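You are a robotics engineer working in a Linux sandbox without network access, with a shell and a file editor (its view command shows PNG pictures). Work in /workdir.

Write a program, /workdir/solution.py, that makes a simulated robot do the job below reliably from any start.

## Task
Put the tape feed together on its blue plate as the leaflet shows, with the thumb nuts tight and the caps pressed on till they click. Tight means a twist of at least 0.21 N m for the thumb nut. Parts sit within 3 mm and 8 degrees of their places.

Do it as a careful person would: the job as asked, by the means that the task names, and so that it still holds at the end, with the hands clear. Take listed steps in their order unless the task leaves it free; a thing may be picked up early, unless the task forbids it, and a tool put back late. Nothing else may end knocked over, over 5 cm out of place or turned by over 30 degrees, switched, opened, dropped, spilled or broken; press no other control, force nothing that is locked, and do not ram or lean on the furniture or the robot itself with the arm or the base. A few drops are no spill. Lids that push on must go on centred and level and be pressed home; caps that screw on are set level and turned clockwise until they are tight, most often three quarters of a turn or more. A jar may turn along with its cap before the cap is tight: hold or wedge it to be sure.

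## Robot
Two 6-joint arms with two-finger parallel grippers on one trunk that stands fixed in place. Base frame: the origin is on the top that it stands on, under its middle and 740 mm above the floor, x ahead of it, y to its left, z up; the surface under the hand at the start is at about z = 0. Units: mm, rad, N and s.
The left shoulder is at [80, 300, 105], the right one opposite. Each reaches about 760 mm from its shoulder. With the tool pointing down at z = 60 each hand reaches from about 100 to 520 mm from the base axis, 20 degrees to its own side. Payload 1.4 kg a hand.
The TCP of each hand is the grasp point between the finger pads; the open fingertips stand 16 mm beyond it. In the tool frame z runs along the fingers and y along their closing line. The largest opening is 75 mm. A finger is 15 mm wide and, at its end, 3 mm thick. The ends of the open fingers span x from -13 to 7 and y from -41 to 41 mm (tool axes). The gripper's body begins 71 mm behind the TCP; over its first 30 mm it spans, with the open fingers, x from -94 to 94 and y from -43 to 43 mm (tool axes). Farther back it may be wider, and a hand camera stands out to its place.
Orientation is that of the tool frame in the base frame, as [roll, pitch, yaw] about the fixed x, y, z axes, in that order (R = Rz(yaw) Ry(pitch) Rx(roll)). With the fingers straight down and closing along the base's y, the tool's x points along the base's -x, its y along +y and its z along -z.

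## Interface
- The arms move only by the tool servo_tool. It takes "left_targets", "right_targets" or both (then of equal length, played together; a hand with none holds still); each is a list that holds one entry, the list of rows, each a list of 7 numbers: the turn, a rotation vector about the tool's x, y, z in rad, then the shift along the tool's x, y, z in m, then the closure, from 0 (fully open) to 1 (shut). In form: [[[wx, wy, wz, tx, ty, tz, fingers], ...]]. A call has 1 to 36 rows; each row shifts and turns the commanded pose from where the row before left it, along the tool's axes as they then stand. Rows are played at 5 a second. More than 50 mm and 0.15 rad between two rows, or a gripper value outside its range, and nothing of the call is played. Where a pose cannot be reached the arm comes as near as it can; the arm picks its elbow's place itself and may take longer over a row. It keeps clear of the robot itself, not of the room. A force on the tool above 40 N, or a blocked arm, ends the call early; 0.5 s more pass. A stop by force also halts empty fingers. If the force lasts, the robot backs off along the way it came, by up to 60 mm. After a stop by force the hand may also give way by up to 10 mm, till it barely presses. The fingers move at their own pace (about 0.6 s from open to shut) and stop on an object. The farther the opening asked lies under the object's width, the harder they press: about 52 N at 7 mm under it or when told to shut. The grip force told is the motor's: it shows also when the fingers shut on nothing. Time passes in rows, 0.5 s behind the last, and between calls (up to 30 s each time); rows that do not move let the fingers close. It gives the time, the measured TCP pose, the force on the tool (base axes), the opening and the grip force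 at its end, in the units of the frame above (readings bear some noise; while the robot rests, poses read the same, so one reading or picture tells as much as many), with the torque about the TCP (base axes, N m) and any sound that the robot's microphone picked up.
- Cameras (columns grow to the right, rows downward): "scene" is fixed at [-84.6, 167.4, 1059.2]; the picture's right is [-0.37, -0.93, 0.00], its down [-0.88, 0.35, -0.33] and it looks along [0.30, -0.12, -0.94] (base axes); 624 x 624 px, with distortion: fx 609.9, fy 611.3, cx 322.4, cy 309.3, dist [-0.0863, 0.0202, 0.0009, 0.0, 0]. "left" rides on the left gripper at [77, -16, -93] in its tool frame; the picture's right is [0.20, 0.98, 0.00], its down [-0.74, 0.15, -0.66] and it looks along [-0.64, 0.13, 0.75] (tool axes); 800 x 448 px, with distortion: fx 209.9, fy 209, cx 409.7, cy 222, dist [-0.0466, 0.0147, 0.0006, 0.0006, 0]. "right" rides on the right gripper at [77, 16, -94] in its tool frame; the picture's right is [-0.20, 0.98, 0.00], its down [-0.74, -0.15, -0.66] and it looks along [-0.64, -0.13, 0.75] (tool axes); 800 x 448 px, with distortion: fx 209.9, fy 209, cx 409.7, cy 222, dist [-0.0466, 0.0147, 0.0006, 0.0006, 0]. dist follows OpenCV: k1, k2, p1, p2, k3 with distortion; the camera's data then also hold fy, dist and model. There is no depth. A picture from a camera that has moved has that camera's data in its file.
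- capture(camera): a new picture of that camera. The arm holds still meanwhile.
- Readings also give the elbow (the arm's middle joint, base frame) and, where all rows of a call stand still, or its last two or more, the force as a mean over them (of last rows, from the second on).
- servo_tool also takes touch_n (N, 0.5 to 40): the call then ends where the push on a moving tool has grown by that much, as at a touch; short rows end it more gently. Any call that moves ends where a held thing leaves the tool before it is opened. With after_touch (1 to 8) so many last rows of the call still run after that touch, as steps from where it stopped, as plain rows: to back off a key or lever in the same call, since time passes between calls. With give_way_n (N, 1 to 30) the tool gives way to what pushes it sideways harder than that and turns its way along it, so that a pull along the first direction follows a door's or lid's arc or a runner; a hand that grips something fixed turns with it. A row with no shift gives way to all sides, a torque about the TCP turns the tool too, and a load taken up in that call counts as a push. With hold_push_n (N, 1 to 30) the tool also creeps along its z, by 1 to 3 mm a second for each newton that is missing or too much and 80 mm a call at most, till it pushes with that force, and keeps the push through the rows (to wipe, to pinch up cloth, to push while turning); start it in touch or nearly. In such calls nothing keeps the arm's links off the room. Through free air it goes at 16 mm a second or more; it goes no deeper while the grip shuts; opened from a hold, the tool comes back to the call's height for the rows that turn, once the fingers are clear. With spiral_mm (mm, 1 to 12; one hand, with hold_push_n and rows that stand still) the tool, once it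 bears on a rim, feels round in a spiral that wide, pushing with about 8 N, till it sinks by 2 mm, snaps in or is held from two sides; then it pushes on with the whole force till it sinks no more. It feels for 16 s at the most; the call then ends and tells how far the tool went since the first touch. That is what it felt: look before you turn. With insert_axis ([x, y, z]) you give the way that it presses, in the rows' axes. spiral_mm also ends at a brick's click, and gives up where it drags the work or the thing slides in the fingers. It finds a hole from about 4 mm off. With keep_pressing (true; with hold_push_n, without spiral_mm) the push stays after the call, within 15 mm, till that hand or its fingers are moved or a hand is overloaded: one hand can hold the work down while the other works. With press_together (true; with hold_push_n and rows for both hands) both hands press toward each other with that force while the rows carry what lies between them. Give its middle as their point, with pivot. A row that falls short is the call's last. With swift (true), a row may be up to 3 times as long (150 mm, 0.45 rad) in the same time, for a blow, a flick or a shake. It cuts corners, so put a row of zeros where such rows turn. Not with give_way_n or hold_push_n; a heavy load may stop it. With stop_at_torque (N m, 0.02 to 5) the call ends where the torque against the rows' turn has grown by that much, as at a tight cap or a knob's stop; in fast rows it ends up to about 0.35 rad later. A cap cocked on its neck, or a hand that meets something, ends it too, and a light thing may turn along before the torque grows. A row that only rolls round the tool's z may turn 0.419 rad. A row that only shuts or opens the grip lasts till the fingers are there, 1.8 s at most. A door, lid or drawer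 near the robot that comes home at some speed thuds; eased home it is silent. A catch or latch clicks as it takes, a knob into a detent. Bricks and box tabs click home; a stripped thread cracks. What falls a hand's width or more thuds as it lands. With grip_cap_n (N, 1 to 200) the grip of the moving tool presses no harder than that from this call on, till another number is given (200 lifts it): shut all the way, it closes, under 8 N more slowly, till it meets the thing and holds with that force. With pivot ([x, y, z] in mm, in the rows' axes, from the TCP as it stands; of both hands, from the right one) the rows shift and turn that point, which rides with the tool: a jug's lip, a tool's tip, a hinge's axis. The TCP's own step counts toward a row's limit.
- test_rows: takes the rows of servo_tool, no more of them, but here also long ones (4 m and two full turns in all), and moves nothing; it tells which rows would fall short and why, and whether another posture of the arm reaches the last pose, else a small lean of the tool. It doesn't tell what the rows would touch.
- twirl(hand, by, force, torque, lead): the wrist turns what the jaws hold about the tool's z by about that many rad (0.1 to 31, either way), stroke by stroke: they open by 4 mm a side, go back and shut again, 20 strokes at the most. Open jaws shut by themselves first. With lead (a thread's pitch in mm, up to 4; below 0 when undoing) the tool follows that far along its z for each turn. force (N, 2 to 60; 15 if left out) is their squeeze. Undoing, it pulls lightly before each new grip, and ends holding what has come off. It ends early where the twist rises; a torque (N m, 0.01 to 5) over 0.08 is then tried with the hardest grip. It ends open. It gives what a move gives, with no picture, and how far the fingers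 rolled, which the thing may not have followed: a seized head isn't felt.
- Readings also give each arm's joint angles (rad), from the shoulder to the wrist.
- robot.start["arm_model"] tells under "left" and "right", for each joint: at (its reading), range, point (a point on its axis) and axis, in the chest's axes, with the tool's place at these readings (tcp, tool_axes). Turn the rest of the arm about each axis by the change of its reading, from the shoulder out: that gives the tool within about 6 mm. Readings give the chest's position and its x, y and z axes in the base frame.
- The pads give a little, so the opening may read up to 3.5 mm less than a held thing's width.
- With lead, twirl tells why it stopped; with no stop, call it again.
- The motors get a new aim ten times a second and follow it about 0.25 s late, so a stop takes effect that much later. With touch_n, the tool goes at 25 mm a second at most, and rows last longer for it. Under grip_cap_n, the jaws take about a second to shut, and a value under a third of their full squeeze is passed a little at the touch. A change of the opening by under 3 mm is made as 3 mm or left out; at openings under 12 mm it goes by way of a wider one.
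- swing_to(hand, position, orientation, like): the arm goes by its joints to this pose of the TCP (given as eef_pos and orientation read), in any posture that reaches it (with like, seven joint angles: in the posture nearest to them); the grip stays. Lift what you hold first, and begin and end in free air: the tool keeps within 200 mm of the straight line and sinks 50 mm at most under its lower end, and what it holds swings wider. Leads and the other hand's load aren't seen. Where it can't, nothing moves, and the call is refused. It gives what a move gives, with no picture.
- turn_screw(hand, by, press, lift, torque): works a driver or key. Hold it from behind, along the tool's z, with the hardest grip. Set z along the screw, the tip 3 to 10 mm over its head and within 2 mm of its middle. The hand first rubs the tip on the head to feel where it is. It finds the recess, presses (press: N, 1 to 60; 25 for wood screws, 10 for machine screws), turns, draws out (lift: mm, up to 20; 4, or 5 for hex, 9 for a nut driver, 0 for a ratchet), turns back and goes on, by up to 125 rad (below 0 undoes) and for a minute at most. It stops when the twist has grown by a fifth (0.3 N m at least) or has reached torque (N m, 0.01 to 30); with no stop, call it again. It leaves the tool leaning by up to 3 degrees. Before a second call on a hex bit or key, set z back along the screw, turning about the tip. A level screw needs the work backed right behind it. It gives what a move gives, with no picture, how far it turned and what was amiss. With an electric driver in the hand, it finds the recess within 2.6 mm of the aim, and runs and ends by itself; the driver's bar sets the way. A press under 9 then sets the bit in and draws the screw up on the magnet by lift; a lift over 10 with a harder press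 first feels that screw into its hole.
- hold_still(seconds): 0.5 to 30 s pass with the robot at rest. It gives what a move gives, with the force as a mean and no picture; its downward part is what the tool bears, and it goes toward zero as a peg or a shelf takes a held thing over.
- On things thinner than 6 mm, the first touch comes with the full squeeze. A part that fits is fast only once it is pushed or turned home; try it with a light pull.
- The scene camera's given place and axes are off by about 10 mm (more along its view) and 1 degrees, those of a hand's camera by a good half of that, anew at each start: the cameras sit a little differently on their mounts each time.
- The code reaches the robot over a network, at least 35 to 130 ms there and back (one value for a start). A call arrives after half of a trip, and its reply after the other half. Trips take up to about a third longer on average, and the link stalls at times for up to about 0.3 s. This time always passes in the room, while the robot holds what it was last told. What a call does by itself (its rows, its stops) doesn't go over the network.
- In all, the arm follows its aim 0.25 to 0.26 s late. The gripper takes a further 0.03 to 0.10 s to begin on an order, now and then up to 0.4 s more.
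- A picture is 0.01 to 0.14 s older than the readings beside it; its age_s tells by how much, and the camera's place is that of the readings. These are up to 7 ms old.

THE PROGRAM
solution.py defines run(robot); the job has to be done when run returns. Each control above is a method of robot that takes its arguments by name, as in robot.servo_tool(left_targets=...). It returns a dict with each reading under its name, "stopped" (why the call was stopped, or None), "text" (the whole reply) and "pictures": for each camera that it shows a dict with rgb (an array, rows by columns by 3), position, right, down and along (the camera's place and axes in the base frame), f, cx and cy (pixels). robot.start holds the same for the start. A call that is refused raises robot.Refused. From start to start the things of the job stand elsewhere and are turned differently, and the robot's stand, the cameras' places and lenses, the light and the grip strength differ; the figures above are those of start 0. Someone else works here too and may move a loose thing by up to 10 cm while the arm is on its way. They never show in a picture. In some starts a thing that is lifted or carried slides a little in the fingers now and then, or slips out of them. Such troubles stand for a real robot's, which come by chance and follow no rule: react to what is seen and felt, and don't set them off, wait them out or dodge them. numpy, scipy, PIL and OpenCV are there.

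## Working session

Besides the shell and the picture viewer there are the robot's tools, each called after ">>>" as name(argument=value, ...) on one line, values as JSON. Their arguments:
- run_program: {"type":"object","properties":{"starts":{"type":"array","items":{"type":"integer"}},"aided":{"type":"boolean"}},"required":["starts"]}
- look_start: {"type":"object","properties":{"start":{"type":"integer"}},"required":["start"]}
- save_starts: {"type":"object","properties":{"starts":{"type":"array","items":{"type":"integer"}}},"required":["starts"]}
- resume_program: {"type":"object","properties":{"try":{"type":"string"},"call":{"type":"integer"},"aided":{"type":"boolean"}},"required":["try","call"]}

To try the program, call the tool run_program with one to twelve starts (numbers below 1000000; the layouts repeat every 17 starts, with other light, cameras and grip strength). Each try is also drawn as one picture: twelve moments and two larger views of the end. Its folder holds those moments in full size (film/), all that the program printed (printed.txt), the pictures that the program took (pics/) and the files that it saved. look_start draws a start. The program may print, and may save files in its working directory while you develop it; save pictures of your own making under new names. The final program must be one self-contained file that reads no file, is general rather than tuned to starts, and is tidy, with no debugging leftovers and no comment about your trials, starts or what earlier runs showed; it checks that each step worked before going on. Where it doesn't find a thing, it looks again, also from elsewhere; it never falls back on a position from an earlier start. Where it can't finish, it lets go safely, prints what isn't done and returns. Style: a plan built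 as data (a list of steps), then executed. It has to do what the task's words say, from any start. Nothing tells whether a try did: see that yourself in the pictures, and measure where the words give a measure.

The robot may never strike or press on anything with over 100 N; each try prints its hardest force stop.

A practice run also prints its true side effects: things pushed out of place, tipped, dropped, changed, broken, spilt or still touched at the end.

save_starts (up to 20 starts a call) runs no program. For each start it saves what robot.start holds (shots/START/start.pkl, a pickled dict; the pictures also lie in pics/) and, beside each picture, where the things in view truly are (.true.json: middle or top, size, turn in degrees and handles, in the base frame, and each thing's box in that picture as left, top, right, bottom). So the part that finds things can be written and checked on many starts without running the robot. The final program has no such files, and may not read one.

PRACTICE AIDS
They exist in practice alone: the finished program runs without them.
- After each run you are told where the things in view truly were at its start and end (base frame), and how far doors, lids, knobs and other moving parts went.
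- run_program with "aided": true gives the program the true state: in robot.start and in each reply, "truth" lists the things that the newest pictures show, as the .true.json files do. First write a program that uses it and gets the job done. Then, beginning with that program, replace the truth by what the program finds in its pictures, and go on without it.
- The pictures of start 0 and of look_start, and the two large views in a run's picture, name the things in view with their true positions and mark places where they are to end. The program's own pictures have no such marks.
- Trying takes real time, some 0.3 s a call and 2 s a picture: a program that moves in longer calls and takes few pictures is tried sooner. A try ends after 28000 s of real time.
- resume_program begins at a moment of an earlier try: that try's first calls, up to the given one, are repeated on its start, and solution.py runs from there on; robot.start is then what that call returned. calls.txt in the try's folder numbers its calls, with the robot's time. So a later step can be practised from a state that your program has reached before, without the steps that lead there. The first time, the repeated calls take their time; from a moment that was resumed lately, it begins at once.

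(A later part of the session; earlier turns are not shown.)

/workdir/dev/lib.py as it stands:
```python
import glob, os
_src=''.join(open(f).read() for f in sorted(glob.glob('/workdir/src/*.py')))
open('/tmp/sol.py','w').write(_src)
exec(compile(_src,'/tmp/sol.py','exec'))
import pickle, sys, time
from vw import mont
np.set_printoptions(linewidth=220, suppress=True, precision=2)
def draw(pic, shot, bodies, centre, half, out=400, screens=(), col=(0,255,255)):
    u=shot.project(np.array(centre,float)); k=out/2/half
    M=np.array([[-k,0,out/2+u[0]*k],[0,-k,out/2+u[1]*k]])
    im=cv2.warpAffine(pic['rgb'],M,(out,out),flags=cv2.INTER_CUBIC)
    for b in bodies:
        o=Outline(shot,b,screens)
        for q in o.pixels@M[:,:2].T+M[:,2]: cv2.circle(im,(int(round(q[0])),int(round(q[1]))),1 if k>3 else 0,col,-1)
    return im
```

```bash
cd /workdir; cat dev/trace.py dev/e6.py dev/off.py dev/dg.py dev/sv.py; nproc; free -g
```

```text
# ======== development tracing (not part of the final program)
import pickle, time, traceback, functools
np.set_printoptions(linewidth=220, suppress=True, precision=1)
LOG=open('log.txt','w'); SHOTS=[]; TAG=['cal']; NOW=[0.0]; BENCH=[None]
def log(*a): print('%6.0f'%NOW[0],*a,file=LOG,flush=True)
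def _pk(p): return (p.p,p.R)
def _look(self):
    r=self.robot.capture(camera=self.side); picture=r['pictures'][self.side]
    s=Shot(picture, self.pose @ self.calibration.mount(self.side))
    SHOTS.append(dict(pic=picture,side=self.side,cam=_pk(s.pose),tool=_pk(self.pose),opening=self.reading('opening'),truth=r.get('truth'),tag=TAG[0],t=self.reply['time_s'],
        plate=_pk(self.calibration.plate),load=self.load and (self.load.shape.name,self.load.pose.p,self.load.pose.R),
        read=_pk(self.read),angles=self.angles,reply={k:v for k,v in self.reply.items() if k.startswith(self.side)},
        seated=[(b.shape.name,*_pk(b.pose)) for b in BENCH[0].seated], loose=[(b.shape.name,*_pk(b.pose),b.score) for b in BENCH[0].loose]))
    log('    shot',len(SHOTS)-1,TAG[0])
    return s
Hand.look=_look
KEYS=('stops so far','time_s','left_','right_','chest ')
_call=Hand.call
VERBOSE=[False]
def _traced_call(self,**a):
    try: return _call(self,**a)
    finally:
        NOW[0]=self.reply['time_s']
        extra=[l for l in self.reply['text'].split('\n') if not l.startswith(KEYS) and 'joints allow' not in l]
        if extra or self.reply['stopped']: log('    >>',self.reply['stopped'],extra)
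        if VERBOSE[0]:
            q=BENCH[0].calibration.plate.inverse@self.pose
            log('      .',len(a[self.side+'_targets'][0]),'p',q.p,'yaw %.2f'%q.yaw,'lag',self.read.p-self.command.p,'F',self.reading('force'),'T',self.reading('wrist_torque'),'op',self.reading('opening'),self.reading('gripper_force'))
Hand.call=_traced_call
def _fmt(x):
    if isinstance(x,Pose): return '%s yaw %.2f'%(x.p,x.yaw)
    if isinstance(x,Move): return 'cost %.1f %s lean %.2f grip(%g,%g) from %s score %.2f to %s final %s'%(x.cost,x.hold.hand.side,x.hold.lean,x.hold.grip.width,x.hold.grip.back,_fmt(x.source),x.part.score,_fmt(x.target),x.final)
    if isinstance(x,Part): return '%s %s sc %.2f gr %.2f'%(x.shape.name,_fmt(x.pose),x.score,x.grain)
    if isinstance(x,float): return '%.2f'%x
    if isinstance(x,(list,tuple)): return '['+', '.join(_fmt(y) for y in x)+']'
    return str(x)
def _trace(name,owner=None,verbose=None,tag=False):
    f=getattr(owner,name) if owner else globals()[name]
    @functools.wraps(f)
    def g(*a,**k):
        old,oldtag=VERBOSE[0],TAG[0]
        if verbose is not None: VERBOSE[0]=verbose
        if tag: TAG[0]=TAG[0].split(':')[0]+':'+name
        try:
            r=f(*a,**k); log('  ',name,'->',_fmt(r)); return r
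        except Exception as e:
            log('  ',name,'!!',repr(e)); raise
        finally: VERBOSE[0],TAG[0]=old,oldtag
    setattr(owner,name,g) if owner else globals().__setitem__(name,g)
    return f,g
for n in ('allowed_move','stroke_range_',): 
    if n in globals(): _trace(n)
_new=dict([_trace('pick_up',tag=True),_trace('set_down',tag=True),_trace('recover',tag=True,verbose=True),_trace('thread_on',tag=True),_trace('lower'),
  _trace('press_home',tag=True,verbose=True),_trace('screw_down',tag=True,verbose=True),_trace('tighten'),_trace('height_on_post',tag=True),_trace('take_on_post',tag=True,verbose=True),_trace('search',Bench,tag=True)])
for s in PLAN:
    if s.fasten in _new: object.__setattr__(s,'fasten',_new[s.fasten])
_take_hold=take_hold
def take_hold(hold,pose):
    try: _take_hold(hold,pose)
    finally: log('   take_hold off',(pose@hold.tool).inverse(hold.hand.pose.p),'op',hold.hand.reading('opening'),hold.hand.reading('gripper_force'))
_best_fit=best_fit; QUIET=[0]
def best_fit(shot,body,*a,**k):
    f=_best_fit(shot,body,*a,**k)
    if not QUIET[0]: log('      fit',getattr(body.shape,'name','plate'),'sup %.2f col %.2f sh %.2f'%(f.support,f.colour,f.share),'moved',body.pose.twist_to(f.pose)*[1,1,1,57.3,57.3,57.3])
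    return f
_take_in=Bench.take_in
def _traced_take_in(self,*a,**k):
    QUIET[0]+=1
    try: r=_take_in(self,*a,**k)
    finally: QUIET[0]-=1
    log('   take_in',' | '.join('%s %.0f,%.0f %.2f'%(p.shape.name,*p.pose.p[:2],p.score) for p in r)); return r
Bench.take_in=_traced_take_in
_get_ready=Bench.get_ready
def _traced_get_ready(self):
    BENCH[0]=self; _get_ready(self)
    log('plate',_fmt(self.calibration.plate),'cal',self.calibration.values*np.r_[[57.3]*10,1,1,1,[57.3]*3,[57.3]*10,1,1,1,[57.3]*3,1,57.3,57.3,1,1,57.3])
    if len(self.fixtures)>3: log('leaflet',self.fixtures[3].shape.bounds)
    pickle.dump(dict(values=self.calibration.values,first=_pk(self.calibration.first_plate),scene_pose=_pk(self.scene_pose)),open('cal.pkl','wb'))
Bench.get_ready=_traced_get_ready
_carry_out=carry_out
def carry_out(bench,step):
    TAG[0]='%d'%PLAN.index(step); log('STEP',TAG[0],step); _carry_out(bench,step)
_run=run
def run(robot):
    try: _run(robot)
    except Exception:
        log(traceback.format_exc()); raise
    finally:
        log('END'); pickle.dump(SHOTS,open('shots.pkl','wb'))
_thread_on2=thread_on
def thread_on(bench,step,hold):
    pose=_thread_on2(bench,step,hold); hand=hold.hand
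    if BIAS:
        TAG[0]+=':bias'; shot=hand.look(); TAG[0]=TAG[0][:-5]; QUIET[0]+=1
        tool=hand.pose; axes = np.kron(np.eye(2), tool.R); prior = axes @ stiffness([4, 1, 0.05 if step.kind.soft else 3], [0.015, 0.04, 0.03]) @ axes.T
        part=Body(step.kind,tool@hand.load.pose); plate,*parts=bench.assembly()
        f=best_fit(shot,part,prior,hand.screens()[:1],6); g=best_fit(shot,plate,camera_doubt(shot,plate,2.5,0.01),hand.screens()+parts+bench.loose)
        QUIET[0]-=1
        Y=turn(UP*tool.yaw); d=lambda p: ((p.p-g.pose(step.place.p))@Y)
        log('   bias',step.kind.name.replace(' ','_'),hand.side,'%.2f %.2f %.2f'%tuple(d(part.pose)),'refit %.2f %.2f %.2f'%tuple(d(f.pose)),'sup %.2f %.2f'%(f.support,g.support))
    return pose
BIAS=True

def run(robot):
    import pickle
    np.set_printoptions(linewidth=220, suppress=True, precision=1)
    f=open('log.txt','w')
    bench=Bench(robot); c=pickle.load(open('/workdir/runs/023_start8/cal.pkl','rb')); bench.calibration.values=c['values']
    hand=bench.hands[0]
    def show(tag):
        q=hand.chain.solve(hand.command,hand.angles)
        print(tag,'q',hand.angles.round(2).tolist(),'dq mrad',((hand.angles-q)*1000).round(),'lag',hand.read.p-hand.command.p,'F',hand.reading('force'),'T',hand.reading('wrist_torque'),[l[:90] for l in hand.reply['text'].split('\n') if 'reach' in l or 'stopped' in l],file=f,flush=True)
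    hold=[h for h in holds([hand],NUT) if abs(h.lean-0.24)<0.01][0]
    P=Pose.upright(hand.base+450*heading(0.0)+UP*62,0.0)
    def tool(a): return P@Pose.upright((0,0,0),a)@hold.tool
    hand.play([hand.as_read(tool(0))]); show('arrive')
    hand.play([],rest=5); show('rest')
    def sweep(a,b,stride,**o): hand.play([hand.as_read(tool(x)) for x in np.linspace(a,b,int(abs(b-a)/stride)+2)[1:]],**o)
    sweep(0,-1.2,0.13); show('low')
    hand.play([],rest=5); show('rest')
    sweep(-1.2,1.2,0.26,swift=True); show('high swift')
    hand.play([],rest=1); show('rest1')
    hand.play([],rest=5); show('rest5')
    sweep(1.2,-1.2,0.13); show('low')
    sweep(-1.2,1.2,0.13); show('high slow')
    hand.play([],rest=5); show('rest5')
    for a,b in ((1.2,0.4),(0.4,-0.4),(-0.4,-1.2),(-1.2,-0.4),(-0.4,0.4),(0.4,1.2)):
        sweep(a,b,0.13); show('to %.1f'%b)
import sys; sys.path.insert(0,'dev')
from lib import *
KB={k.name:k for k in KINDS}
_C={}
def load(run):
    if run not in _C: _C[run]=pickle.load(open(f'runs/{run}/shots.pkl','rb'))
    return _C[run]
class E:
    def __init__(s,run,i):
        e=s.e=load(run)[i]; s.pic=e['pic']; s.shot=Shot(e['pic'],Pose(*e['cam'])); s.tool=Pose(*e['tool']); s.plate=Pose(*e['plate'])
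        s.fingers=Body(fingers(e['opening']),s.tool)
        s.load=e['load'] and Body(KB[e['load'][0]],s.tool@Pose(*e['load'][1:]))
        s.seated=[Body(KB[n],s.plate@Pose(p,R)) for n,p,R in e['seated']]
        s.loose=[Part(KB[n],Pose(p,R),sc,1.0) for n,p,R,sc in e['loose']]
        s.assembly=[Body(PLATE,s.plate)]+s.seated
    def nearest(s): return min(s.loose,key=lambda p:flat_gap(p.pose.p,s.tool.p))
PAL=np.array([(60,140,60),(40,60,200),(170,170,190),(20,20,20),(255,255,255),(250,230,160),(220,170,0),(255,110,0),(0,255,90),(255,0,0),(255,0,255)],np.uint8)
def huepic(e): return dict(rgb=PAL[e.shot.hues])
import re,sys,glob,os
runs=[os.path.basename(d) for a in sys.argv[1:] for d in sorted(glob.glob(f'runs/{a}*'))]
for run in runs:
    print('==',run); step='cal'; notes=[]; last=None; shot=None; strokes=0; seq=[]; fmax=0; prevfit=None
    def flush():
        if notes: print('  ',step,'; '.join(notes))
    for l in open(f'runs/{run}/log.txt'):
        w=l.split()
        if len(w)<2: continue
        if w[1]=='STEP' or w[1]=='END':
            if fmax>24: notes.append('Fmax %.0f'%fmax)
            flush(); step=' '.join(w[2:4]); notes=[]; strokes=0; seq=[]; fmax=0
        elif w[1]=='shot': shot=w[2]
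        elif w[1]=='leaflet': notes.append(re.sub(r'array|[()\s]','',l[7:]))
        elif w[1]=='plate' and w[2][0]=='[': notes.append('plate '+l.split('plate')[1].split('cal')[0].strip())
        elif w[1]=='.':
            m=re.search(r'F \[(\S+), (\S+), (\S+)\] T \[\S+ \S+ (\S+)\] op (\S+) (\S+)',l); fmax=max(fmax,sum(float(m[i])**2 for i in (1,2,3))**.5)
            if w[2]=='3' and seq and float(m[6])>10: seq[-1].append(m[4])
        elif 'torque grew' in l: seq.append([])
        elif w[1]=='>>':
            if 'snap' not in l: notes.append('[%s] '%w[0]+l.split('>>')[1][:75].strip())
        elif w[2:3]==['!!']: notes.append('%s !! %s @%s'%(w[1],l.split('!!')[1].strip()[8:60],shot))
        elif w[1]=='search': notes.append('SEARCH')
        elif w[1]=='allowed_move':
            if w[3]=='None': notes.append('NOMOVE')
            elif float(w[4])>2.8 or w[-1]=='False': notes.append(('RELAY ' if w[-1]=='False' else '')+' '.join(w[3:9]))
        elif w[1]=='lower' and float(w[3])>2.2: notes.append('low '+w[3])
        elif w[1]=='height_on_post' and (w[3]=='None' or abs(float(w[3]))>3): notes.append('height %s @%s'%(w[3],shot))
        elif w[1]=='take_hold':
            strokes+=1; v=[float(x) for x in re.search(r'\[(.*?)\]',l)[1].split()]
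            if abs(v[0])>4.5 or abs(v[1])>4.5 or (strokes==1 and abs(v[2])>3): notes.append('off %s'%v)
        elif w[1]=='screw_down':
            if strokes>14 or len(seq)>1 or not seq or len(seq[-1])>7: notes.append('strokes %d '%strokes+'|'.join(' '.join(s) for s in seq))
        elif w[1]=='fit' and step!='cal':
            m=re.search(r'fit (.*) sup (\S+) col (\S+) sh (\S+) moved \[(.*)\]',l); mv=[float(x) for x in m[5].split()]
            if float(m[2])<0.68 and prevfit!=shot: notes.append('sup %s %s @%s'%(m[1][:5],m[2],shot)); prevfit=shot
            elif max(map(abs,mv[:3]))>5 and prevfit!=shot: notes.append('moved %s %s @%s'%(m[1][:5],mv[:3],shot)); prevfit=shot
import sys; sys.path.insert(0,'dev')
from lib import *
KB={k.name:k for k in KINDS}
def show(run,pats,half=90,out=400,cols=4,path='v/a.png',idx=None,over=True):
    L=pickle.load(open(f'runs/{run}/shots.pkl','rb')); ims=[]
    for i,e in enumerate(L):
        if (idx is None and any(p in e['tag'] for p in pats)) or (idx is not None and i in idx):
            S=Shot(e['pic'],Pose(*e['cam'])); T=Pose(*e['tool']); B=[]
            if e['load'] and over: B.append(Body(KB[e['load'][0]],T@Pose(*e['load'][1:])))
            im=draw(e['pic'],S,B,T([0,0,25]),half,out)
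            cv2.putText(im,'%d %s %.0f'%(i,e['tag'],e['t']),(4,16),0,0.5,(255,255,0)); ims.append(im)
    mont(ims,cols,path)
if __name__=='__main__':
    a=sys.argv[2:]
    half=int(a.pop(0)[1:]) if a[0][0]=='h' and a[0][1:].isdigit() else 80
    over=not (a[0]=='n' and a.pop(0))
    show(sys.argv[1],a,half,idx=[int(x) for x in a] if a[0].isdigit() else None,over=over)
2
               total        used        free      shared  buff/cache   available
Mem:               3           0           3           0           0           3
Swap:              0           0           0
```

>>> run_program(starts=[8])

```text
start 8: the program ran to its end; ended at 35 s after 16 calls; force stops 0; side effects: none; picture: runs/024_start8/film.png
truly, at the start (base frame, mm): brake washer middle [310.0, 210.0, 4.0], turned 139.0 degrees; reel platter middle [102.0, 126.0, 12.0], turned -76.0 degrees; small tape reel middle [480.0, -75.0, 10.0], turned -115.0 degrees; keeper disc middle [492.0, 296.0, 8.0], turned -138.0 degrees; roller bush middle [334.0, -179.0, 5.0], turned -169.0 degrees; roller bush middle [444.0, -303.0, 5.0], turned -137.0 degrees; drive roller middle [255.0, -231.0, 11.0], turned -105.0 degrees; pinch roller middle [364.0, -273.0, 11.0], turned -95.0 degrees; roller bridge middle [362.0, -372.0, 5.0], turned 3.0 degrees; guide roller middle [461.0, 198.0, 12.0], turned 153.0 degrees; guide roller middle [246.0, 138.0, 12.0], turned 61.0 degrees; tape guide middle [198.0, -41.0, 20.0], turned -74.0 degrees; thumb nut middle [133.0, -171.0, 8.0], turned 114.0 degrees; thumb nut middle [235.0, -97.0, 8.0], turned 40.0 degrees; thumb nut middle [484.0, 47.0, 8.0], turned -96.0 degrees; post cap middle [516.0, -253.0, 8.0], turned 119.0 degrees
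truly, at the end (base frame, mm): brake washer middle [310.0, 210.0, 4.0], turned 139.0 degrees; reel platter middle [102.0, 126.0, 12.0], turned -76.0 degrees; small tape reel middle [480.0, -75.0, 10.0], turned -115.0 degrees; keeper disc middle [492.0, 296.0, 8.0], turned -138.0 degrees; roller bush middle [334.0, -179.0, 5.0], turned -169.0 degrees; roller bush middle [444.0, -303.0, 5.0], turned -137.0 degrees; drive roller middle [255.0, -231.0, 11.0], turned -105.0 degrees; pinch roller middle [364.0, -273.0, 11.0], turned -95.0 degrees; roller bridge middle [362.0, -372.0, 5.0], turned 3.0 degrees; guide roller middle [461.0, 198.0, 12.0], turned 153.0 degrees; guide roller middle [246.0, 138.0, 12.0], turned 61.0 degrees; tape guide middle [198.0, -41.0, 20.0], turned -74.0 degrees; thumb nut middle [133.0, -171.0, 8.0], turned 114.0 degrees; thumb nut middle [235.0, -97.0, 8.0], turned 40.0 degrees; thumb nut middle [484.0, 47.0, 8.0], turned -96.0 degrees; post cap middle [516.0, -253.0, 8.0], turned 119.0 degrees
```

```bash
cd /workdir; cat runs/024_start8/log.txt; grep -n "STEP 1[456]" runs/023_start8/log.txt
```

```text
arrive q [0.03, 0.66, 1.08, 1.09, 1.52, 0.01] dq mrad [-1. -6.  5. 15. 11.  6.] lag [-4.3  2.   0.7] F [-3.9, -0.1, -1.1] T [0.03, 0.07, 0.02] []
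rest q [0.03, 0.66, 1.08, 1.09, 1.52, 0.01] dq mrad [-1. -2.  1. 11.  9.  6.] lag [-2.8  1.5  0.7] F [-4.0, -0.7, -0.5] T [0.03, 0.02, -0.02] []
low q [0.04, 0.72, 0.97, 1.26, 1.3, -1.15] dq mrad [  1.  -7.   7. -16.  12.  31.] lag [1.1 0.9 1.3] F [-6.1, 1.0, -1.9] T [0.01, -0.03, 0.05] []
rest q [0.04, 0.72, 0.97, 1.26, 1.3, -1.17] dq mrad [  1.  -5.   7. -11.  10.  10.] lag [0.7 1.  1.2] F [-5.0, -0.1, -0.4] T [0.04, -0.04, 0.02] []
high swift q [0.04, 0.72, 0.98, 1.25, 1.73, 1.15] dq mrad [  0. -11.  14. -25. -11. -50.] lag [ 1.2 -1.2  1.2] F [-6.3, -0.2, -1.3] T [-0.03, -0.04, -0.03] []
rest1 q [0.04, 0.72, 0.97, 1.26, 1.73, 1.19] dq mrad [  0.  -7.   9. -12.  -7.  -9.] lag [ 0.6 -1.   1.6] F [-5.1, 0.8, -2.0] T [-0.04, 0.0, -0.04] []
rest5 q [0.04, 0.72, 0.97, 1.26, 1.73, 1.19] dq mrad [  0.  -7.   9. -12.  -7.  -9.] lag [ 0.7 -1.   1.6] F [-4.5, -0.3, -0.7] T [-0.03, -0.06, -0.06] []
low q [0.03, 0.72, 0.98, 1.26, 1.3, -1.15] dq mrad [ -1.  -8.  11. -19.   9.  30.] lag [1.3 0.8 1.3] F [0.4, 0.6, 0.7] T [0.07, 0.01, 0.02] []
high slow q [0.04, 0.72, 0.98, 1.25, 1.73, 1.17] dq mrad [  0. -11.  12. -21. -11. -29.] lag [ 1.4 -1.5  1.7] F [-5.9, 1.1, -2.6] T [-0.01, -0.01, 0.02] []
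rest5 q [0.04, 0.72, 0.98, 1.26, 1.73, 1.19] dq mrad [  0.  -9.  11. -11.  -7.  -8.] lag [ 0.4 -1.2  1.8] F [-4.8, 0.8, -1.9] T [-0.02, -0.04, -0.03] []
to 0.4 q [0.03, 0.68, 1.05, 1.12, 1.62, 0.43] dq mrad [-1. 10. -8. 17. 10. 28.] lag [-1.8  1.4 -3.2] F [6.7, 0.1, 1.5] T [0.04, 0.05, 0.02] []
to -0.4 q [0.04, 0.67, 1.06, 1.09, 1.43, -0.36] dq mrad [ 1.  0. -4. -7. 12. 26.] lag [2.2 0.9 1.5] F [-5.2, 0.9, -1.8] T [0.03, -0.01, 0.02] []
to -1.2 q [0.03, 0.72, 0.98, 1.26, 1.3, -1.16] dq mrad [ -1.  -9.  10. -16.   9.  20.] lag [1.4 1.3 1.9] F [-3.9, -0.2, -0.8] T [0.01, -0.08, 0.03] []
to -0.4 q [0.04, 0.68, 1.06, 1.11, 1.41, -0.41] dq mrad [  1.   3.   3.  10. -11. -28.] lag [-2.6 -0.8 -2.6] F [5.7, 0.4, 1.1] T [0.0, 0.01, -0.07] []
to 0.4 q [0.03, 0.67, 1.07, 1.09, 1.6, 0.38] dq mrad [ -1.  -2.   6. -14.  -9. -18.] lag [ 1.8 -0.7 -0.4] F [0.7, 0.0, -0.1] T [0.0, -0.04, -0.03] []
to 1.2 q [0.04, 0.73, 0.96, 1.26, 1.73, 1.17] dq mrad [  0.  -2.   0. -14.  -9. -27.] lag [ 2.4 -1.5  1.8] F [-4.3, 0.4, -1.9] T [-0.08, -0.04, 0.0] []
426:   601 STEP 14 thumb nut on the spindle
531:   794 STEP 15 thumb nut on the far axle
```

```bash
cd /workdir; sed -n 426,640p runs/023_start8/log.txt | cut -c1-210 | grep -v "fit \|shot" | head -170; grep "cal \[" -A2 runs/023_start8/log.txt | head
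```

```text
   601 STEP 14 thumb nut on the spindle
   609    allowed_move -> cost 0.7 left lean 0.00 grip(27.5,0) from [235.2 -83.1  -0.3] yaw -1.68 score 0.94 to [369.7 120.1  58.7] yaw -0.53 final True
   616    take_in thumb nut 138,-163 0.99 | thumb nut 235,-84 0.94
   621    take_hold off [-2.   0.9 -0. ] op 26.2 56.6
   622    pick_up -> None
   634    lower -> -0.38
   634    thread_on -> [370.  120.8  59.1] yaw -0.52
   638       . 16 p [12.2 78.  88.6] yaw -2.55 lag [-3.  -3.3  2.8] F [3.5, -0.2, 0.1] T [-0.41, -0.15, 0.05] op 26.2 55.9
   639       . 1 p [11.8 77.3 88.3] yaw -2.57 lag [-3.3 -4.   2.7] F [3.3, -2.3, 1.2] T [0.02, 0.01, 0.01] op 45.1 0.2
   643       . 16 p [ 7.5 79.8 95.4] yaw 1.37 lag [-8.1 -2.3  2.9] F [2.6, -2.3, 0.9] T [0.01, 0.01, 0.01] op 45.1 0.1
   644       . 1 p [18.  78.8 89.9] yaw 1.46 lag [-5.7 -5.3  5.7] F [-0.2, -0.1, 0.9] T [-0.05, 0.05, -0.03] op 45.1 0.1
   645       . 1 p [15.7 82.  85.6] yaw 1.45 lag [-5.5 -5.   4.1] F [1.6, -1.2, 0.4] T [-0.01, 0.06, 0.01] op 45.1 0.1
   646       . 1 p [15.3 82.  85.4] yaw 1.44 lag [-5.9 -5.   3.8] F [-3.2, 1.4, -0.6] T [-0.07, -0.11, 0.03] op 26.9 48.8
   646    take_hold off [ 1.1  0.4 -5.3] op 26.9 48.8
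   652       . 31 p [13.1 78.8 85.8] yaw -2.54 lag [-2.1 -2.5  0.3] F [3.8, -1.4, -0.1] T [-0.3, -0.37, 0.06] op 26.9 49.1
   654       . 1 p [12.3 77.3 87.8] yaw -2.58 lag [-2.9 -4.   2.5] F [0.7, -0.4, -1.1] T [-0.02, -0.01, 0.03] op 45.9 0.0
   657       . 16 p [ 8.2 79.4 94.2] yaw 1.37 lag [-7.4 -2.7  2.3] F [3.0, -1.4, 0.8] T [-0.02, 0.03, 0.02] op 45.9 0.1
   658       . 1 p [15.6 80.4 87.6] yaw 1.46 lag [-7.4 -4.   3.5] F [2.1, -1.1, 0.3] T [0.0, 0.08, -0.02] op 45.9 0.1
   659       . 1 p [17.1 80.8 87. ] yaw 1.45 lag [-5.8 -5.1  4.2] F [-2.8, 0.0, -0.7] T [-0.04, 0.06, 0.02] op 45.9 0.1
   660       . 1 p [15.5 81.1 87.3] yaw 1.44 lag [-7.5 -4.8  4.4] F [0.5, -0.7, 2.7] T [0.03, 0.05, 0.02] op 26.4 56.7
   660    take_hold off [ 0.5 -0.2 -7.3] op 26.4 56.7
   667       . 31 p [13.6 79.3 87.1] yaw -2.54 lag [-1.5 -2.   2.4] F [1.5, -1.3, 0.4] T [-0.27, -0.38, 0.06] op 26.2 55.8
   668       . 1 p [12.5 78.  87.1] yaw -2.57 lag [-2.6 -3.3  2.6] F [0.5, -0.5, -1.0] T [-0.03, -0.05, 0.01] op 45.3 0.1
   672       . 16 p [ 7.7 79.6 93.4] yaw 1.36 lag [-7.9 -2.5  2.5] F [2.9, -1.5, 0.5] T [0.04, 0.01, -0.01] op 45.3 0.1
   673       . 1 p [16.4 79.3 88. ] yaw 1.46 lag [-7.2 -5.1  5. ] F [-1.1, 0.3, 1.2] T [0.02, 0.06, -0.05] op 45.3 0.1
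   674       . 1 p [17.3 81.6 86.6] yaw 1.45 lag [-5.5 -5.2  6. ] F [-0.2, 0.0, 1.2] T [0.01, 0.04, 0.02] op 45.3 0.0
   675       . 1 p [15.4 82.  86.4] yaw 1.45 lag [-7.4 -4.9  5.6] F [-1.5, -0.5, 2.5] T [0.04, 0.01, 0.02] op 26.7 47.5
   675    take_hold off [ 1.   0.5 -6.3] op 26.7 47.5
   682       . 31 p [13.2 78.8 86.5] yaw -2.55 lag [-1.9 -2.5  2.7] F [3.6, -1.4, 0.7] T [-0.19, -0.11, 0.07] op 26.7 47.7
   682       . 1 p [12.8 77.1 86.9] yaw -2.58 lag [-2.3 -4.2  3.4] F [0.4, -0.5, -0.2] T [0.01, -0.04, 0.03] op 45.8 0.0
   686       . 16 p [ 8.  79.5 93. ] yaw 1.37 lag [-7.5 -2.7  2.8] F [2.3, -2.1, 0.9] T [0.06, 0.0, -0.03] op 45.8 0.0
   687       . 1 p [16.5 79.7 84.4] yaw 1.47 lag [-6.8 -4.8  2.6] F [0.7, -1.4, -1.6] T [-0.04, 0.02, -0.04] op 45.8 0.1
   688       . 1 p [19.4 80.  86.6] yaw 1.44 lag [-3.  -6.5  4.6] F [-3.1, 0.6, -1.6] T [-0.04, -0.03, 0.02] op 45.8 0.1
   689       . 1 p [16.9 81.5 86. ] yaw 1.42 lag [-1.7 -6.8  5.8] F [-0.2, -1.3, 1.1] T [-0.06, 0.0, 0.03] op 45.8 0.1
   690       . 1 p [15.  82.7 85.6] yaw 1.42 lag [-3.6 -5.7  5.2] F [-2.6, 0.5, -0.2] T [-0.04, -0.02, 0.06] op 26.7 45.9
   690    take_hold off [ 1.7  0.8 -5.6] op 26.7 45.9
   696       . 31 p [12.6 79.  85.5] yaw -2.55 lag [-2.6 -2.4  2.6] F [4.5, -2.7, -0.9] T [0.06, 0.14, 0.03] op 26.6 56.5
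   698       . 1 p [12.6 77.5 85. ] yaw -2.58 lag [-2.5 -3.8  2.3] F [0.7, -0.8, -1.0] T [-0.01, -0.04, 0.0] op 45.6 0.0
   702       . 16 p [10.2 78.4 91.9] yaw 1.40 lag [-5.3 -3.7  2.6] F [3.5, -1.1, 1.3] T [0.02, 0.01, 0.0] op 45.6 0.1
   702       . 1 p [14.2 80.4 86.5] yaw 1.43 lag [-6.8 -5.2  5.1] F [0.3, -1.1, 1.3] T [0.0, 0.03, -0.03] op 45.6 0.0
   703       . 1 p [16.5 81.5 83.2] yaw 1.44 lag [-5.9 -5.4  4.3] F [2.3, -1.0, 1.3] T [0.01, 0.08, 0.05] op 45.6 0.0
   704       . 1 p [15.2 81.9 82.9] yaw 1.44 lag [-7.2 -5.   3.9] F [0.2, -0.9, 1.7] T [-0.04, 0.06, 0.0] op 26.2 56.0
   704    take_hold off [ 1.1  0.3 -2.9] op 26.2 56.0
   711       . 31 p [13.1 79.1 83.4] yaw -2.55 lag [-2.1 -2.1  1.2] F [4.5, -0.8, -0.6] T [-0.26, -0.32, 0.06] op 26.2 55.7
   713       . 1 p [12.5 77.4 84.7] yaw -2.58 lag [-2.6 -3.9  2.7] F [0.9, -0.8, -1.5] T [0.0, -0.08, 0.07] op 45.1 0.1
   716       . 16 p [ 8.2 79.5 91.5] yaw 1.36 lag [-7.4 -2.7  2.8] F [2.3, -1.2, 1.4] T [0.03, 0.0, 0.0] op 45.1 0.1
   717       . 1 p [16.1 80.5 85. ] yaw 1.46 lag [-6.9 -3.9  4.6] F [1.6, -1.5, 0.5] T [-0.01, 0.04, -0.01] op 45.1 0.0
   718       . 1 p [17.4 80.4 83.8] yaw 1.46 lag [-5.2 -5.3  5.3] F [-3.3, 1.9, -1.1] T [0.0, 0.05, 0.05] op 45.1 0.2
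   719       . 1 p [15.9 81.4 83.5] yaw 1.42 lag [-4.9 -5.8  5.4] F [-0.1, 0.0, 1.2] T [-0.02, 0.02, 0.0] op 45.1 0.2
   720       . 1 p [15.  81.3 83.7] yaw 1.41 lag [-5.9 -5.9  5.6] F [2.1, -1.1, 1.4] T [0.01, 0.02, 0.04] op 26.9 49.3
   720    take_hold off [ 1.  -0.3 -3.7] op 26.9 49.3
   726       . 31 p [13.2 78.9 83.8] yaw -2.54 lag [-2.  -2.4  2.3] F [1.8, 0.7, 0.1] T [-0.37, -0.31, 0.03] op 26.9 49.5
   727       . 1 p [12.1 77.3 84.2] yaw -2.58 lag [-3.1 -4.   2.9] F [2.4, -2.2, 0.1] T [0.04, -0.04, 0.05] op 45.8 0.1
   731       . 16 p [ 8.2 79.7 90.6] yaw 1.37 lag [-7.4 -2.4  2.8] F [3.3, -1.9, 0.6] T [0.03, 0.03, -0.02] op 45.8 0.0
   732       . 1 p [16.2 80.1 84.2] yaw 1.46 lag [-6.8 -4.2  4.7] F [1.1, 0.2, 2.2] T [0.01, 0.04, -0.01] op 45.8 0.0
   733       . 1 p [17.4 80.3 83.9] yaw 1.46 lag [-5.  -5.6  6.2] F [-1.5, 0.8, 0.8] T [-0.01, 0.06, 0.05] op 45.8 0.1
   734       . 1 p [15.8 81.5 82. ] yaw 1.42 lag [-4.8 -6.   5.6] F [1.1, -1.0, 1.0] T [0.01, 0.03, 0.04] op 45.8 0.0
   735       . 1 p [15.4 82.3 81.9] yaw 1.42 lag [-5.2 -5.1  5.4] F [2.1, -1.3, 2.8] T [0.09, 0.0, 0.06] op 26.2 56.0
   735    take_hold off [ 1.1  0.8 -1.8] op 26.2 56.0
   742       . 31 p [12.9 78.7 82. ] yaw -2.54 lag [-2.3 -2.6  1.3] F [2.3, -0.4, -0.8] T [-0.42, -0.37, 0.04] op 26.1 55.9
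   743       . 1 p [12.9 77.3 83.7] yaw -2.58 lag [-2.2 -4.   3.2] F [2.4, -1.5, 0.1] T [0.04, 0.0, 0.08] op 45.1 0.1
   747       . 16 p [ 7.5 79.1 89.1] yaw 1.36 lag [-8.  -3.2  2. ] F [3.2, -1.3, 1.2] T [0.02, 0.02, -0.03] op 45.1 0.1
   748       . 1 p [16.4 80.3 83.7] yaw 1.46 lag [-7.3 -4.6  4.2] F [1.0, -0.8, 0.8] T [0.01, 0.03, -0.07] op 45.1 0.1
   748       . 1 p [17.8 81.3 82.4] yaw 1.45 lag [-5.1 -5.1  5. ] F [-3.2, 1.8, -0.6] T [0.01, 0.05, 0.04] op 45.1 0.0
   749       . 1 p [17.1 81.3 81.6] yaw 1.42 lag [-3.7 -5.6  4.7] F [-3.2, 1.6, -1.1] T [-0.05, 0.03, -0.01] op 45.1 0.1
   750       . 1 p [14.9 82.  81.3] yaw 1.42 lag [-5.8 -5.   4.2] F [-2.8, 1.7, 0.4] T [-0.03, 0.12, -0.01] op 26.9 49.4
   750    take_hold off [ 1.3  0.2 -1.2] op 26.9 49.4
   757       . 31 p [12.  78.4 81.7] yaw -2.54 lag [-3.2 -3.   1.7] F [4.0, 0.8, -0.2] T [-0.37, -0.1, 0.05] op 26.9 48.9
   758       . 1 p [12.4 77.3 82. ] yaw -2.57 lag [-2.8 -4.1  2.2] F [1.4, -2.2, -0.2] T [-0.01, -0.03, 0.0] op 45.8 0.1
   762       . 16 p [ 7.9 79.1 89.3] yaw 1.37 lag [-7.7 -3.1  3. ] F [1.7, -1.2, 0.8] T [0.03, 0.02, -0.04] op 45.8 0.0
   763       . 1 p [16.4 80.4 83.4] yaw 1.46 lag [-6.9 -4.5  5.7] F [0.3, -0.9, 0.6] T [-0.02, 0.04, -0.04] op 45.8 0.1
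   763       . 1 p [16.9 81.2 80.7] yaw 1.45 lag [-5.7 -5.1  5.4] F [-2.2, 0.9, -0.9] T [-0.02, 0.05, 0.01] op 45.8 0.1
   765       . 1 p [15.3 82.  80.7] yaw 1.44 lag [-7.2 -4.3  5.3] F [2.6, -2.1, 5.1] T [0.18, 0.11, 0.0] op 26.6 57.0
   765    take_hold off [ 1.   0.4 -0.6] op 26.6 57.0
   772       . 31 p [13.  78.8 80.9] yaw -2.54 lag [-2.2 -2.6  1.7] F [4.4, -1.1, 0.9] T [-0.24, -0.26, 0.17] op 26.2 55.3
   773       . 1 p [12.8 77.7 81.8] yaw -2.58 lag [-2.4 -3.7  2.8] F [3.2, -1.9, 1.1] T [0.03, -0.01, 0.03] op 45.3 0.0
   777       . 16 p [ 9.6 78.4 88. ] yaw 1.40 lag [-6.  -3.7  2.7] F [3.6, -1.6, 1.0] T [0.03, 0.05, -0.05] op 45.3 0.1
   778       . 1 p [14.3 80.7 83.4] yaw 1.43 lag [-7.4 -4.8  6.1] F [0.4, 0.1, 1.4] T [0.01, 0.02, -0.01] op 45.3 0.1
   778       . 1 p [16.  80.8 80.4] yaw 1.43 lag [-7.  -5.8  6.4] F [0.0, 0.2, 0.5] T [0.0, 0.02, -0.02] op 45.3 0.0
   780       . 1 p [15.4 81.3 79.2] yaw 1.43 lag [-7.5 -5.3  5.1] F [-5.4, 2.7, 0.6] T [-0.15, -0.28, 0.09] op 26.7 47.4
   780    take_hold off [ 0.6 -0.1  0.8] op 26.7 47.4
   781     >> stopped in row 5 (left hand): the torque grew by the amount asked; the commanded pose is now the measured one ['stopped in row 5 (left hand): the torque grew by the amount asked; the commanded pos
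   781       . 31 p [13.6 79.2 79.8] yaw 1.12 lag [0. 0. 0.] F [2.3, -1.6, 2.7] T [0.04, -0.08, -0.18] op 26.7 47.6
   782       . 3 p [13.6 79.5 79.5] yaw 1.13 lag [ 1.   0.5 -0.3] F [-3.5, 1.7, 0.6] T [-0.09, -0.22, 0.03] op 26.7 48.0
   783       . 3 p [13.4 78.9 79.8] yaw 1.13 lag [1.7 0.  0.1] F [-2.5, 2.9, 0.3] T [-0.31, -0.18, 0.21] op 26.7 47.4
   784       . 3 p [13.6 79.3 79.8] yaw 1.12 lag [2.9 0.6 0.1] F [-0.8, 0.2, 0.2] T [0.15, 0.21, 0.33] op 26.7 48.1
   786       . 3 p [13.3 79.  79.8] yaw 1.07 lag [ 3.5  0.5 -0.2] F [3.8, -0.4, 3.1] T [0.32, 0.2, 0.15] op 26.7 47.9
   787       . 3 p [13.2 78.9 79.5] yaw 1.06 lag [ 4.4  0.5 -0.4] F [1.4, -0.9, 1.1] T [0.24, 0.22, 0.35] op 26.7 47.6
   788       . 3 p [13.1 78.9 79.6] yaw 1.04 lag [ 5.3  0.6 -0.3] F [-2.6, 1.4, -0.9] T [0.02, -0.1, 0.51] op 26.7 47.3
   788    tighten -> True
   788    screw_down -> None
   794    height_on_post -> 1.20
   794 STEP 15 thumb nut on the far axle
   801    allowed_move -> cost 1.5 right lean 0.24 grip(27.5,0) from [ 137.9 -163.2   -0.5] yaw 0.51 score 0.99 to [389.7 -26.1  54.6] yaw 0.69 final True
   807    take_in thumb nut 140,-164 0.95
   813    take_hold off [-1.1  0.1  0.9] op 26.9 56.7
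   814    pick_up -> None
   816     >> stopped in row 5 (right hand): the held thing left the tool; the commanded pose is now the measured one ['stopped in row 5 (right hand): the held thing left the tool; the commanded pose is now the
   816    thread_on !! Mishap('the thumb nut slipped out of the fingers')
   816       . 1 p [-168.4 -139.1  110.1] yaw 0.50 lag [-1.1 -0.2  0. ] F [1.1, 1.2, 0.3] T [0.01, -0.01, 0.02] op 39.0 0.1
   816    recover -> None
   819    height_on_post -> None
   822    height_on_post -> None
   826    height_on_post -> None
   833    allowed_move -> cost 2.9 left lean 0.24 grip(27.5,0) from [479.9  76.1  -0.6] yaw 0.05 score 0.93 to [389.5 -26.2  54.6] yaw -0.78 final True
   839    take_in thumb nut 478,73 0.91
   846    take_hold off [0.1 0.8 0.2] op 26.7 46.2
   848    pick_up -> None
   860    lower -> 10.85
   865    lower -> 5.77
   874    lower -> 6.54
   883    lower -> 6.07
   892    lower -> -0.95
   892    thread_on -> [390.6 -27.1  54.3] yaw -0.78
   895       . 10 p [ 30.3 -65.   85.3] yaw -1.95 lag [ 1.  -1.   2.9] F [-7.1, 3.8, -7.2] T [0.0, -0.25, 0.01] op 26.7 45.4
   896       . 1 p [ 34.2 -66.7  87.5] yaw -1.99 lag [ 5.1 -2.5  5.5] F [2.8, -2.7, 2.2] T [0.01, 0.07, 0.03] op 45.8 0.1
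   899       . 10 p [ 40.2 -75.4  94.6] yaw 0.37 lag [15.8 -6.9  6.5] F [3.5, -1.4, 0.9] T [-0.2, -0.14, -0.02] op 45.8 0.1
   900       . 2 p [ 16.5 -62.6  83.3] yaw 0.40 lag [ 6.9 -1.2  5. ] F [2.5, -2.4, 0.9] T [0.06, 0.03, -0.06] op 45.8 0.0
   900       . 1 p [ 23.  -68.6  82.7] yaw 0.39 lag [ 4.7 -1.3  3.7] F [0.3, 0.3, -0.5] T [0.03, 0.04, 0.0] op 45.8 0.0
   901       . 1 p [ 26.  -70.7  86. ] yaw 0.36 lag [ 5.6 -3.6  6.1] F [-1.8, 2.5, -1.9] T [0.0, 0.04, -0.02] op 45.8 0.0
   903       . 1 p [ 25.4 -67.9  85.9] yaw 0.36 lag [ 5.  -0.8  5.8] F [-4.7, 4.9, -0.1] T [-0.09, 0.0, 0.03] op 26.2 55.9
   903    take_hold off [-4.  -2.5 -8.6] op 26.2 55.9
   907       . 19 p [ 30.2 -65.2  86.6] yaw -1.91 lag [ 0.9 -1.1  4.5] F [-29.2, 23.5, -2.6] T [-1.3, -1.84, -0.06] op 26.2 55.9
   908       . 1 p [ 35.2 -66.7  87.5] yaw -1.98 lag [ 6.1 -2.5  5.7] F [2.3, -3.5, 1.2] T [0.02, 0.04, 0.05] op 45.1 0.0
   911       . 10 p [ 39.2 -75.1  95.6] yaw 0.35 lag [14.8 -6.7  7.9] F [-5.2, 8.2, -3.4] T [-0.34, -0.34, -0.05] op 45.6 2.3
   912       . 2 p [ 16.9 -62.5  82.2] yaw 0.42 lag [ 6.4 -0.9  5.6] F [4.4, -3.9, 2.2] T [0.01, -0.03, -0.02] op 45.1 0.1
   912       . 1 p [ 25.  -68.4  84.2] yaw 0.39 lag [ 6.4 -0.8  6.3] F [-3.1, 2.5, 0.0] T [0.07, -0.01, 0.06] op 45.1 0.0
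   914       . 1 p [ 24.6 -67.8  83.7] yaw 0.38 lag [ 5.9 -0.2  5.7] F [3.2, -4.6, 4.3] T [0.11, 0.07, -0.03] op 26.4 46.4
   914    take_hold off [-2.9 -3.  -6.6] op 26.4 46.4
   918       . 19 p [ 30.8 -63.6  84.5] yaw -1.95 lag [1.4 0.5 2.7] F [-5.3, 2.8, -6.2] T [0.09, -0.09, 0.03] op 26.4 47.1
   919       . 1 p [ 35.6 -67.6  89.4] yaw -1.99 lag [ 6.4 -3.4  8.2] F [-3.2, 1.9, -0.1] T [-0.04, 0.04, 0.01] op 45.4 0.0
   922       . 10 p [ 37.  -77.4  96.6] yaw 0.37 lag [12.6 -8.9  9.7] F [-4.8, 4.1, 1.0] T [-0.11, -0.14, -0.02] op 45.6 0.7
   922       . 2 p [ 33.6 -76.2  93.7] yaw 0.41 lag [ 21.3 -16.5  21.7] F [2.0, -1.1, 16.6] T [0.48, 0.24, -0.07] op 45.0 0.1
   924       . 2 p [ 31.8 -75.4  89.5] yaw 0.39 lag [ 28.1 -23.3  29.2] F [1.9, -1.8, 27.4] T [0.7, 0.28, 0.0] op 44.8 0.0
   924    screw_down !! Mishap('the hand met something')
   924       . 1 p [ 31.7 -75.3  89.3] yaw 0.39 lag [ 28.  -23.2  29. ] F [3.1, -2.4, 26.5] T [0.74, 0.3, -0.02] op 45.0 0.0
   925       . 1 p [ 32.1 -75.9  94.5] yaw 0.38 lag [ 28.2 -23.8  16.7] F [0.7, 0.3, 6.8] T [0.21, 0.02, -0.04] op 45.0 0.1
   925    recover -> None
   928    height_on_post -> 6.41
   930       . 2 p [ 32.4 -65.4 111.6] yaw -0.78 lag [ 6.9 -0.8  3.3] F [4.3, -5.3, 2.2] T [0.01, 0.0, 0.04] op 51.4 0.0
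   931       . 2 p [ 24.5 -63.3  99.7] yaw -0.83 lag [5.3 0.6 3.7] F [4.2, -4.5, 1.4] T [0.05, 0.01, 0.03] op 51.4 0.0
   932       . 1 p [ 27.1 -66.4  98.5] yaw -0.84 lag [ 6.4 -1.   3.3] F [4.6, -5.1, 0.6] T [0.03, 0.0, 0.03] op 51.4 0.0
   933       . 1 p [ 29.3 -68.  101.2] yaw -0.84 lag [ 9.7 -4.3  6. ] F [-0.6, 0.2, -1.8] T [-0.01, -0.01, 0.02] op 51.4 0.1
   933       . 1 p [ 26.  -64.5  98. ] yaw -0.84 lag [ 9.6 -4.   5. ] F [0.1, 0.6, -1.8] T [0.01, -0.07, 0.02] op 51.4 0.1
   934       . 1 p [ 22.4 -59.7  88.4] yaw -0.83 lag [5.9 1.  3.8] F [4.0, -4.3, 1.1] T [0.08, 0.01, -0.04] op 51.4 0.1
   935       . 1 p [ 26.5 -66.6  92.6] yaw -0.83 lag [ 6.4 -0.9  7.7] F [-4.2, 4.2, -1.8] T [0.05, 0.04, -0.03] op 51.4 0.0
   936       . 1 p [ 26.2 -64.8  88.1] yaw -0.83 lag [ 6.6 -0.9  6.8] F [1.1, -1.6, 1.4] T [0.0, 0.02, -0.03] op 51.4 0.0
   936       . 1 p [ 25.5 -64.6  80.9] yaw -0.83 lag [ 6.  -0.9  4.6] F [4.2, -3.9, 1.6] T [0.02, 0.03, 0.01] op 51.4 0.0
   937       . 1 p [ 25.5 -65.9  80.5] yaw -0.83 lag [ 6.  -2.1  4.4] F [3.4, -3.3, 1.1] T [0.0, 0.03, -0.05] op 26.6 46.7
   937    take_hold off [ 0.2 -1.2  2.5] op 26.6 46.7
   937    lower -> -1.08
   937    take_on_post -> None
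   940       . 10 p [ 30.4 -64.8  81.8] yaw -1.95 lag [ 1.  -0.8  0.5] F [-7.8, 3.0, -10.0] T [0.06, -0.24, 0.07] op 26.6 46.3
   941       . 1 p [ 33.9 -66.6  86. ] yaw -1.98 lag [ 4.6 -2.5  5. ] F [-1.8, 1.5, -1.9] T [-0.01, 0.05, 0.02] op 45.4 0.0
   944       . 10 p [ 37.9 -75.   94.7] yaw 0.35 lag [13.5 -6.6  7.7] F [-3.2, 6.2, -2.9] T [-0.33, -0.22, -0.02] op 45.8 0.4
   944       . 2 p [ 19.2 -62.2  83.3] yaw 0.42 lag [ 7.4 -0.5  7.2] F [-3.3, 4.3, -1.0] T [0.04, -0.01, -0.01] op 45.4 0.1
   945       . 1 p [ 24.4 -68.   80.7] yaw 0.39 lag [ 6.6 -0.1  4.8] F [3.5, -3.4, 1.9] T [0.02, 0.0, 0.02] op 45.4 0.1
    77 plate [357.9  38.6   0. ] yaw 0.05 cal [ -2.    0.6  -0.2   5.2   3.3  -0.5   0.4  -0.    0.4   0.4   8.3  -1.   -1.7  -0.3   0.1  -0.2   3.4   0.1  -0.7  -2.1  -0.2   0.6   0.4  -0.4   0.3   0.5  -5.8  -3.    4.4   0.2  -0.   -0.5  -4.9  -0.   -1.2 -22.4
   3.7   4.4]
    77 leaflet (array([ 188., -221.,    0.]), array([388., 224., 270.]))
```

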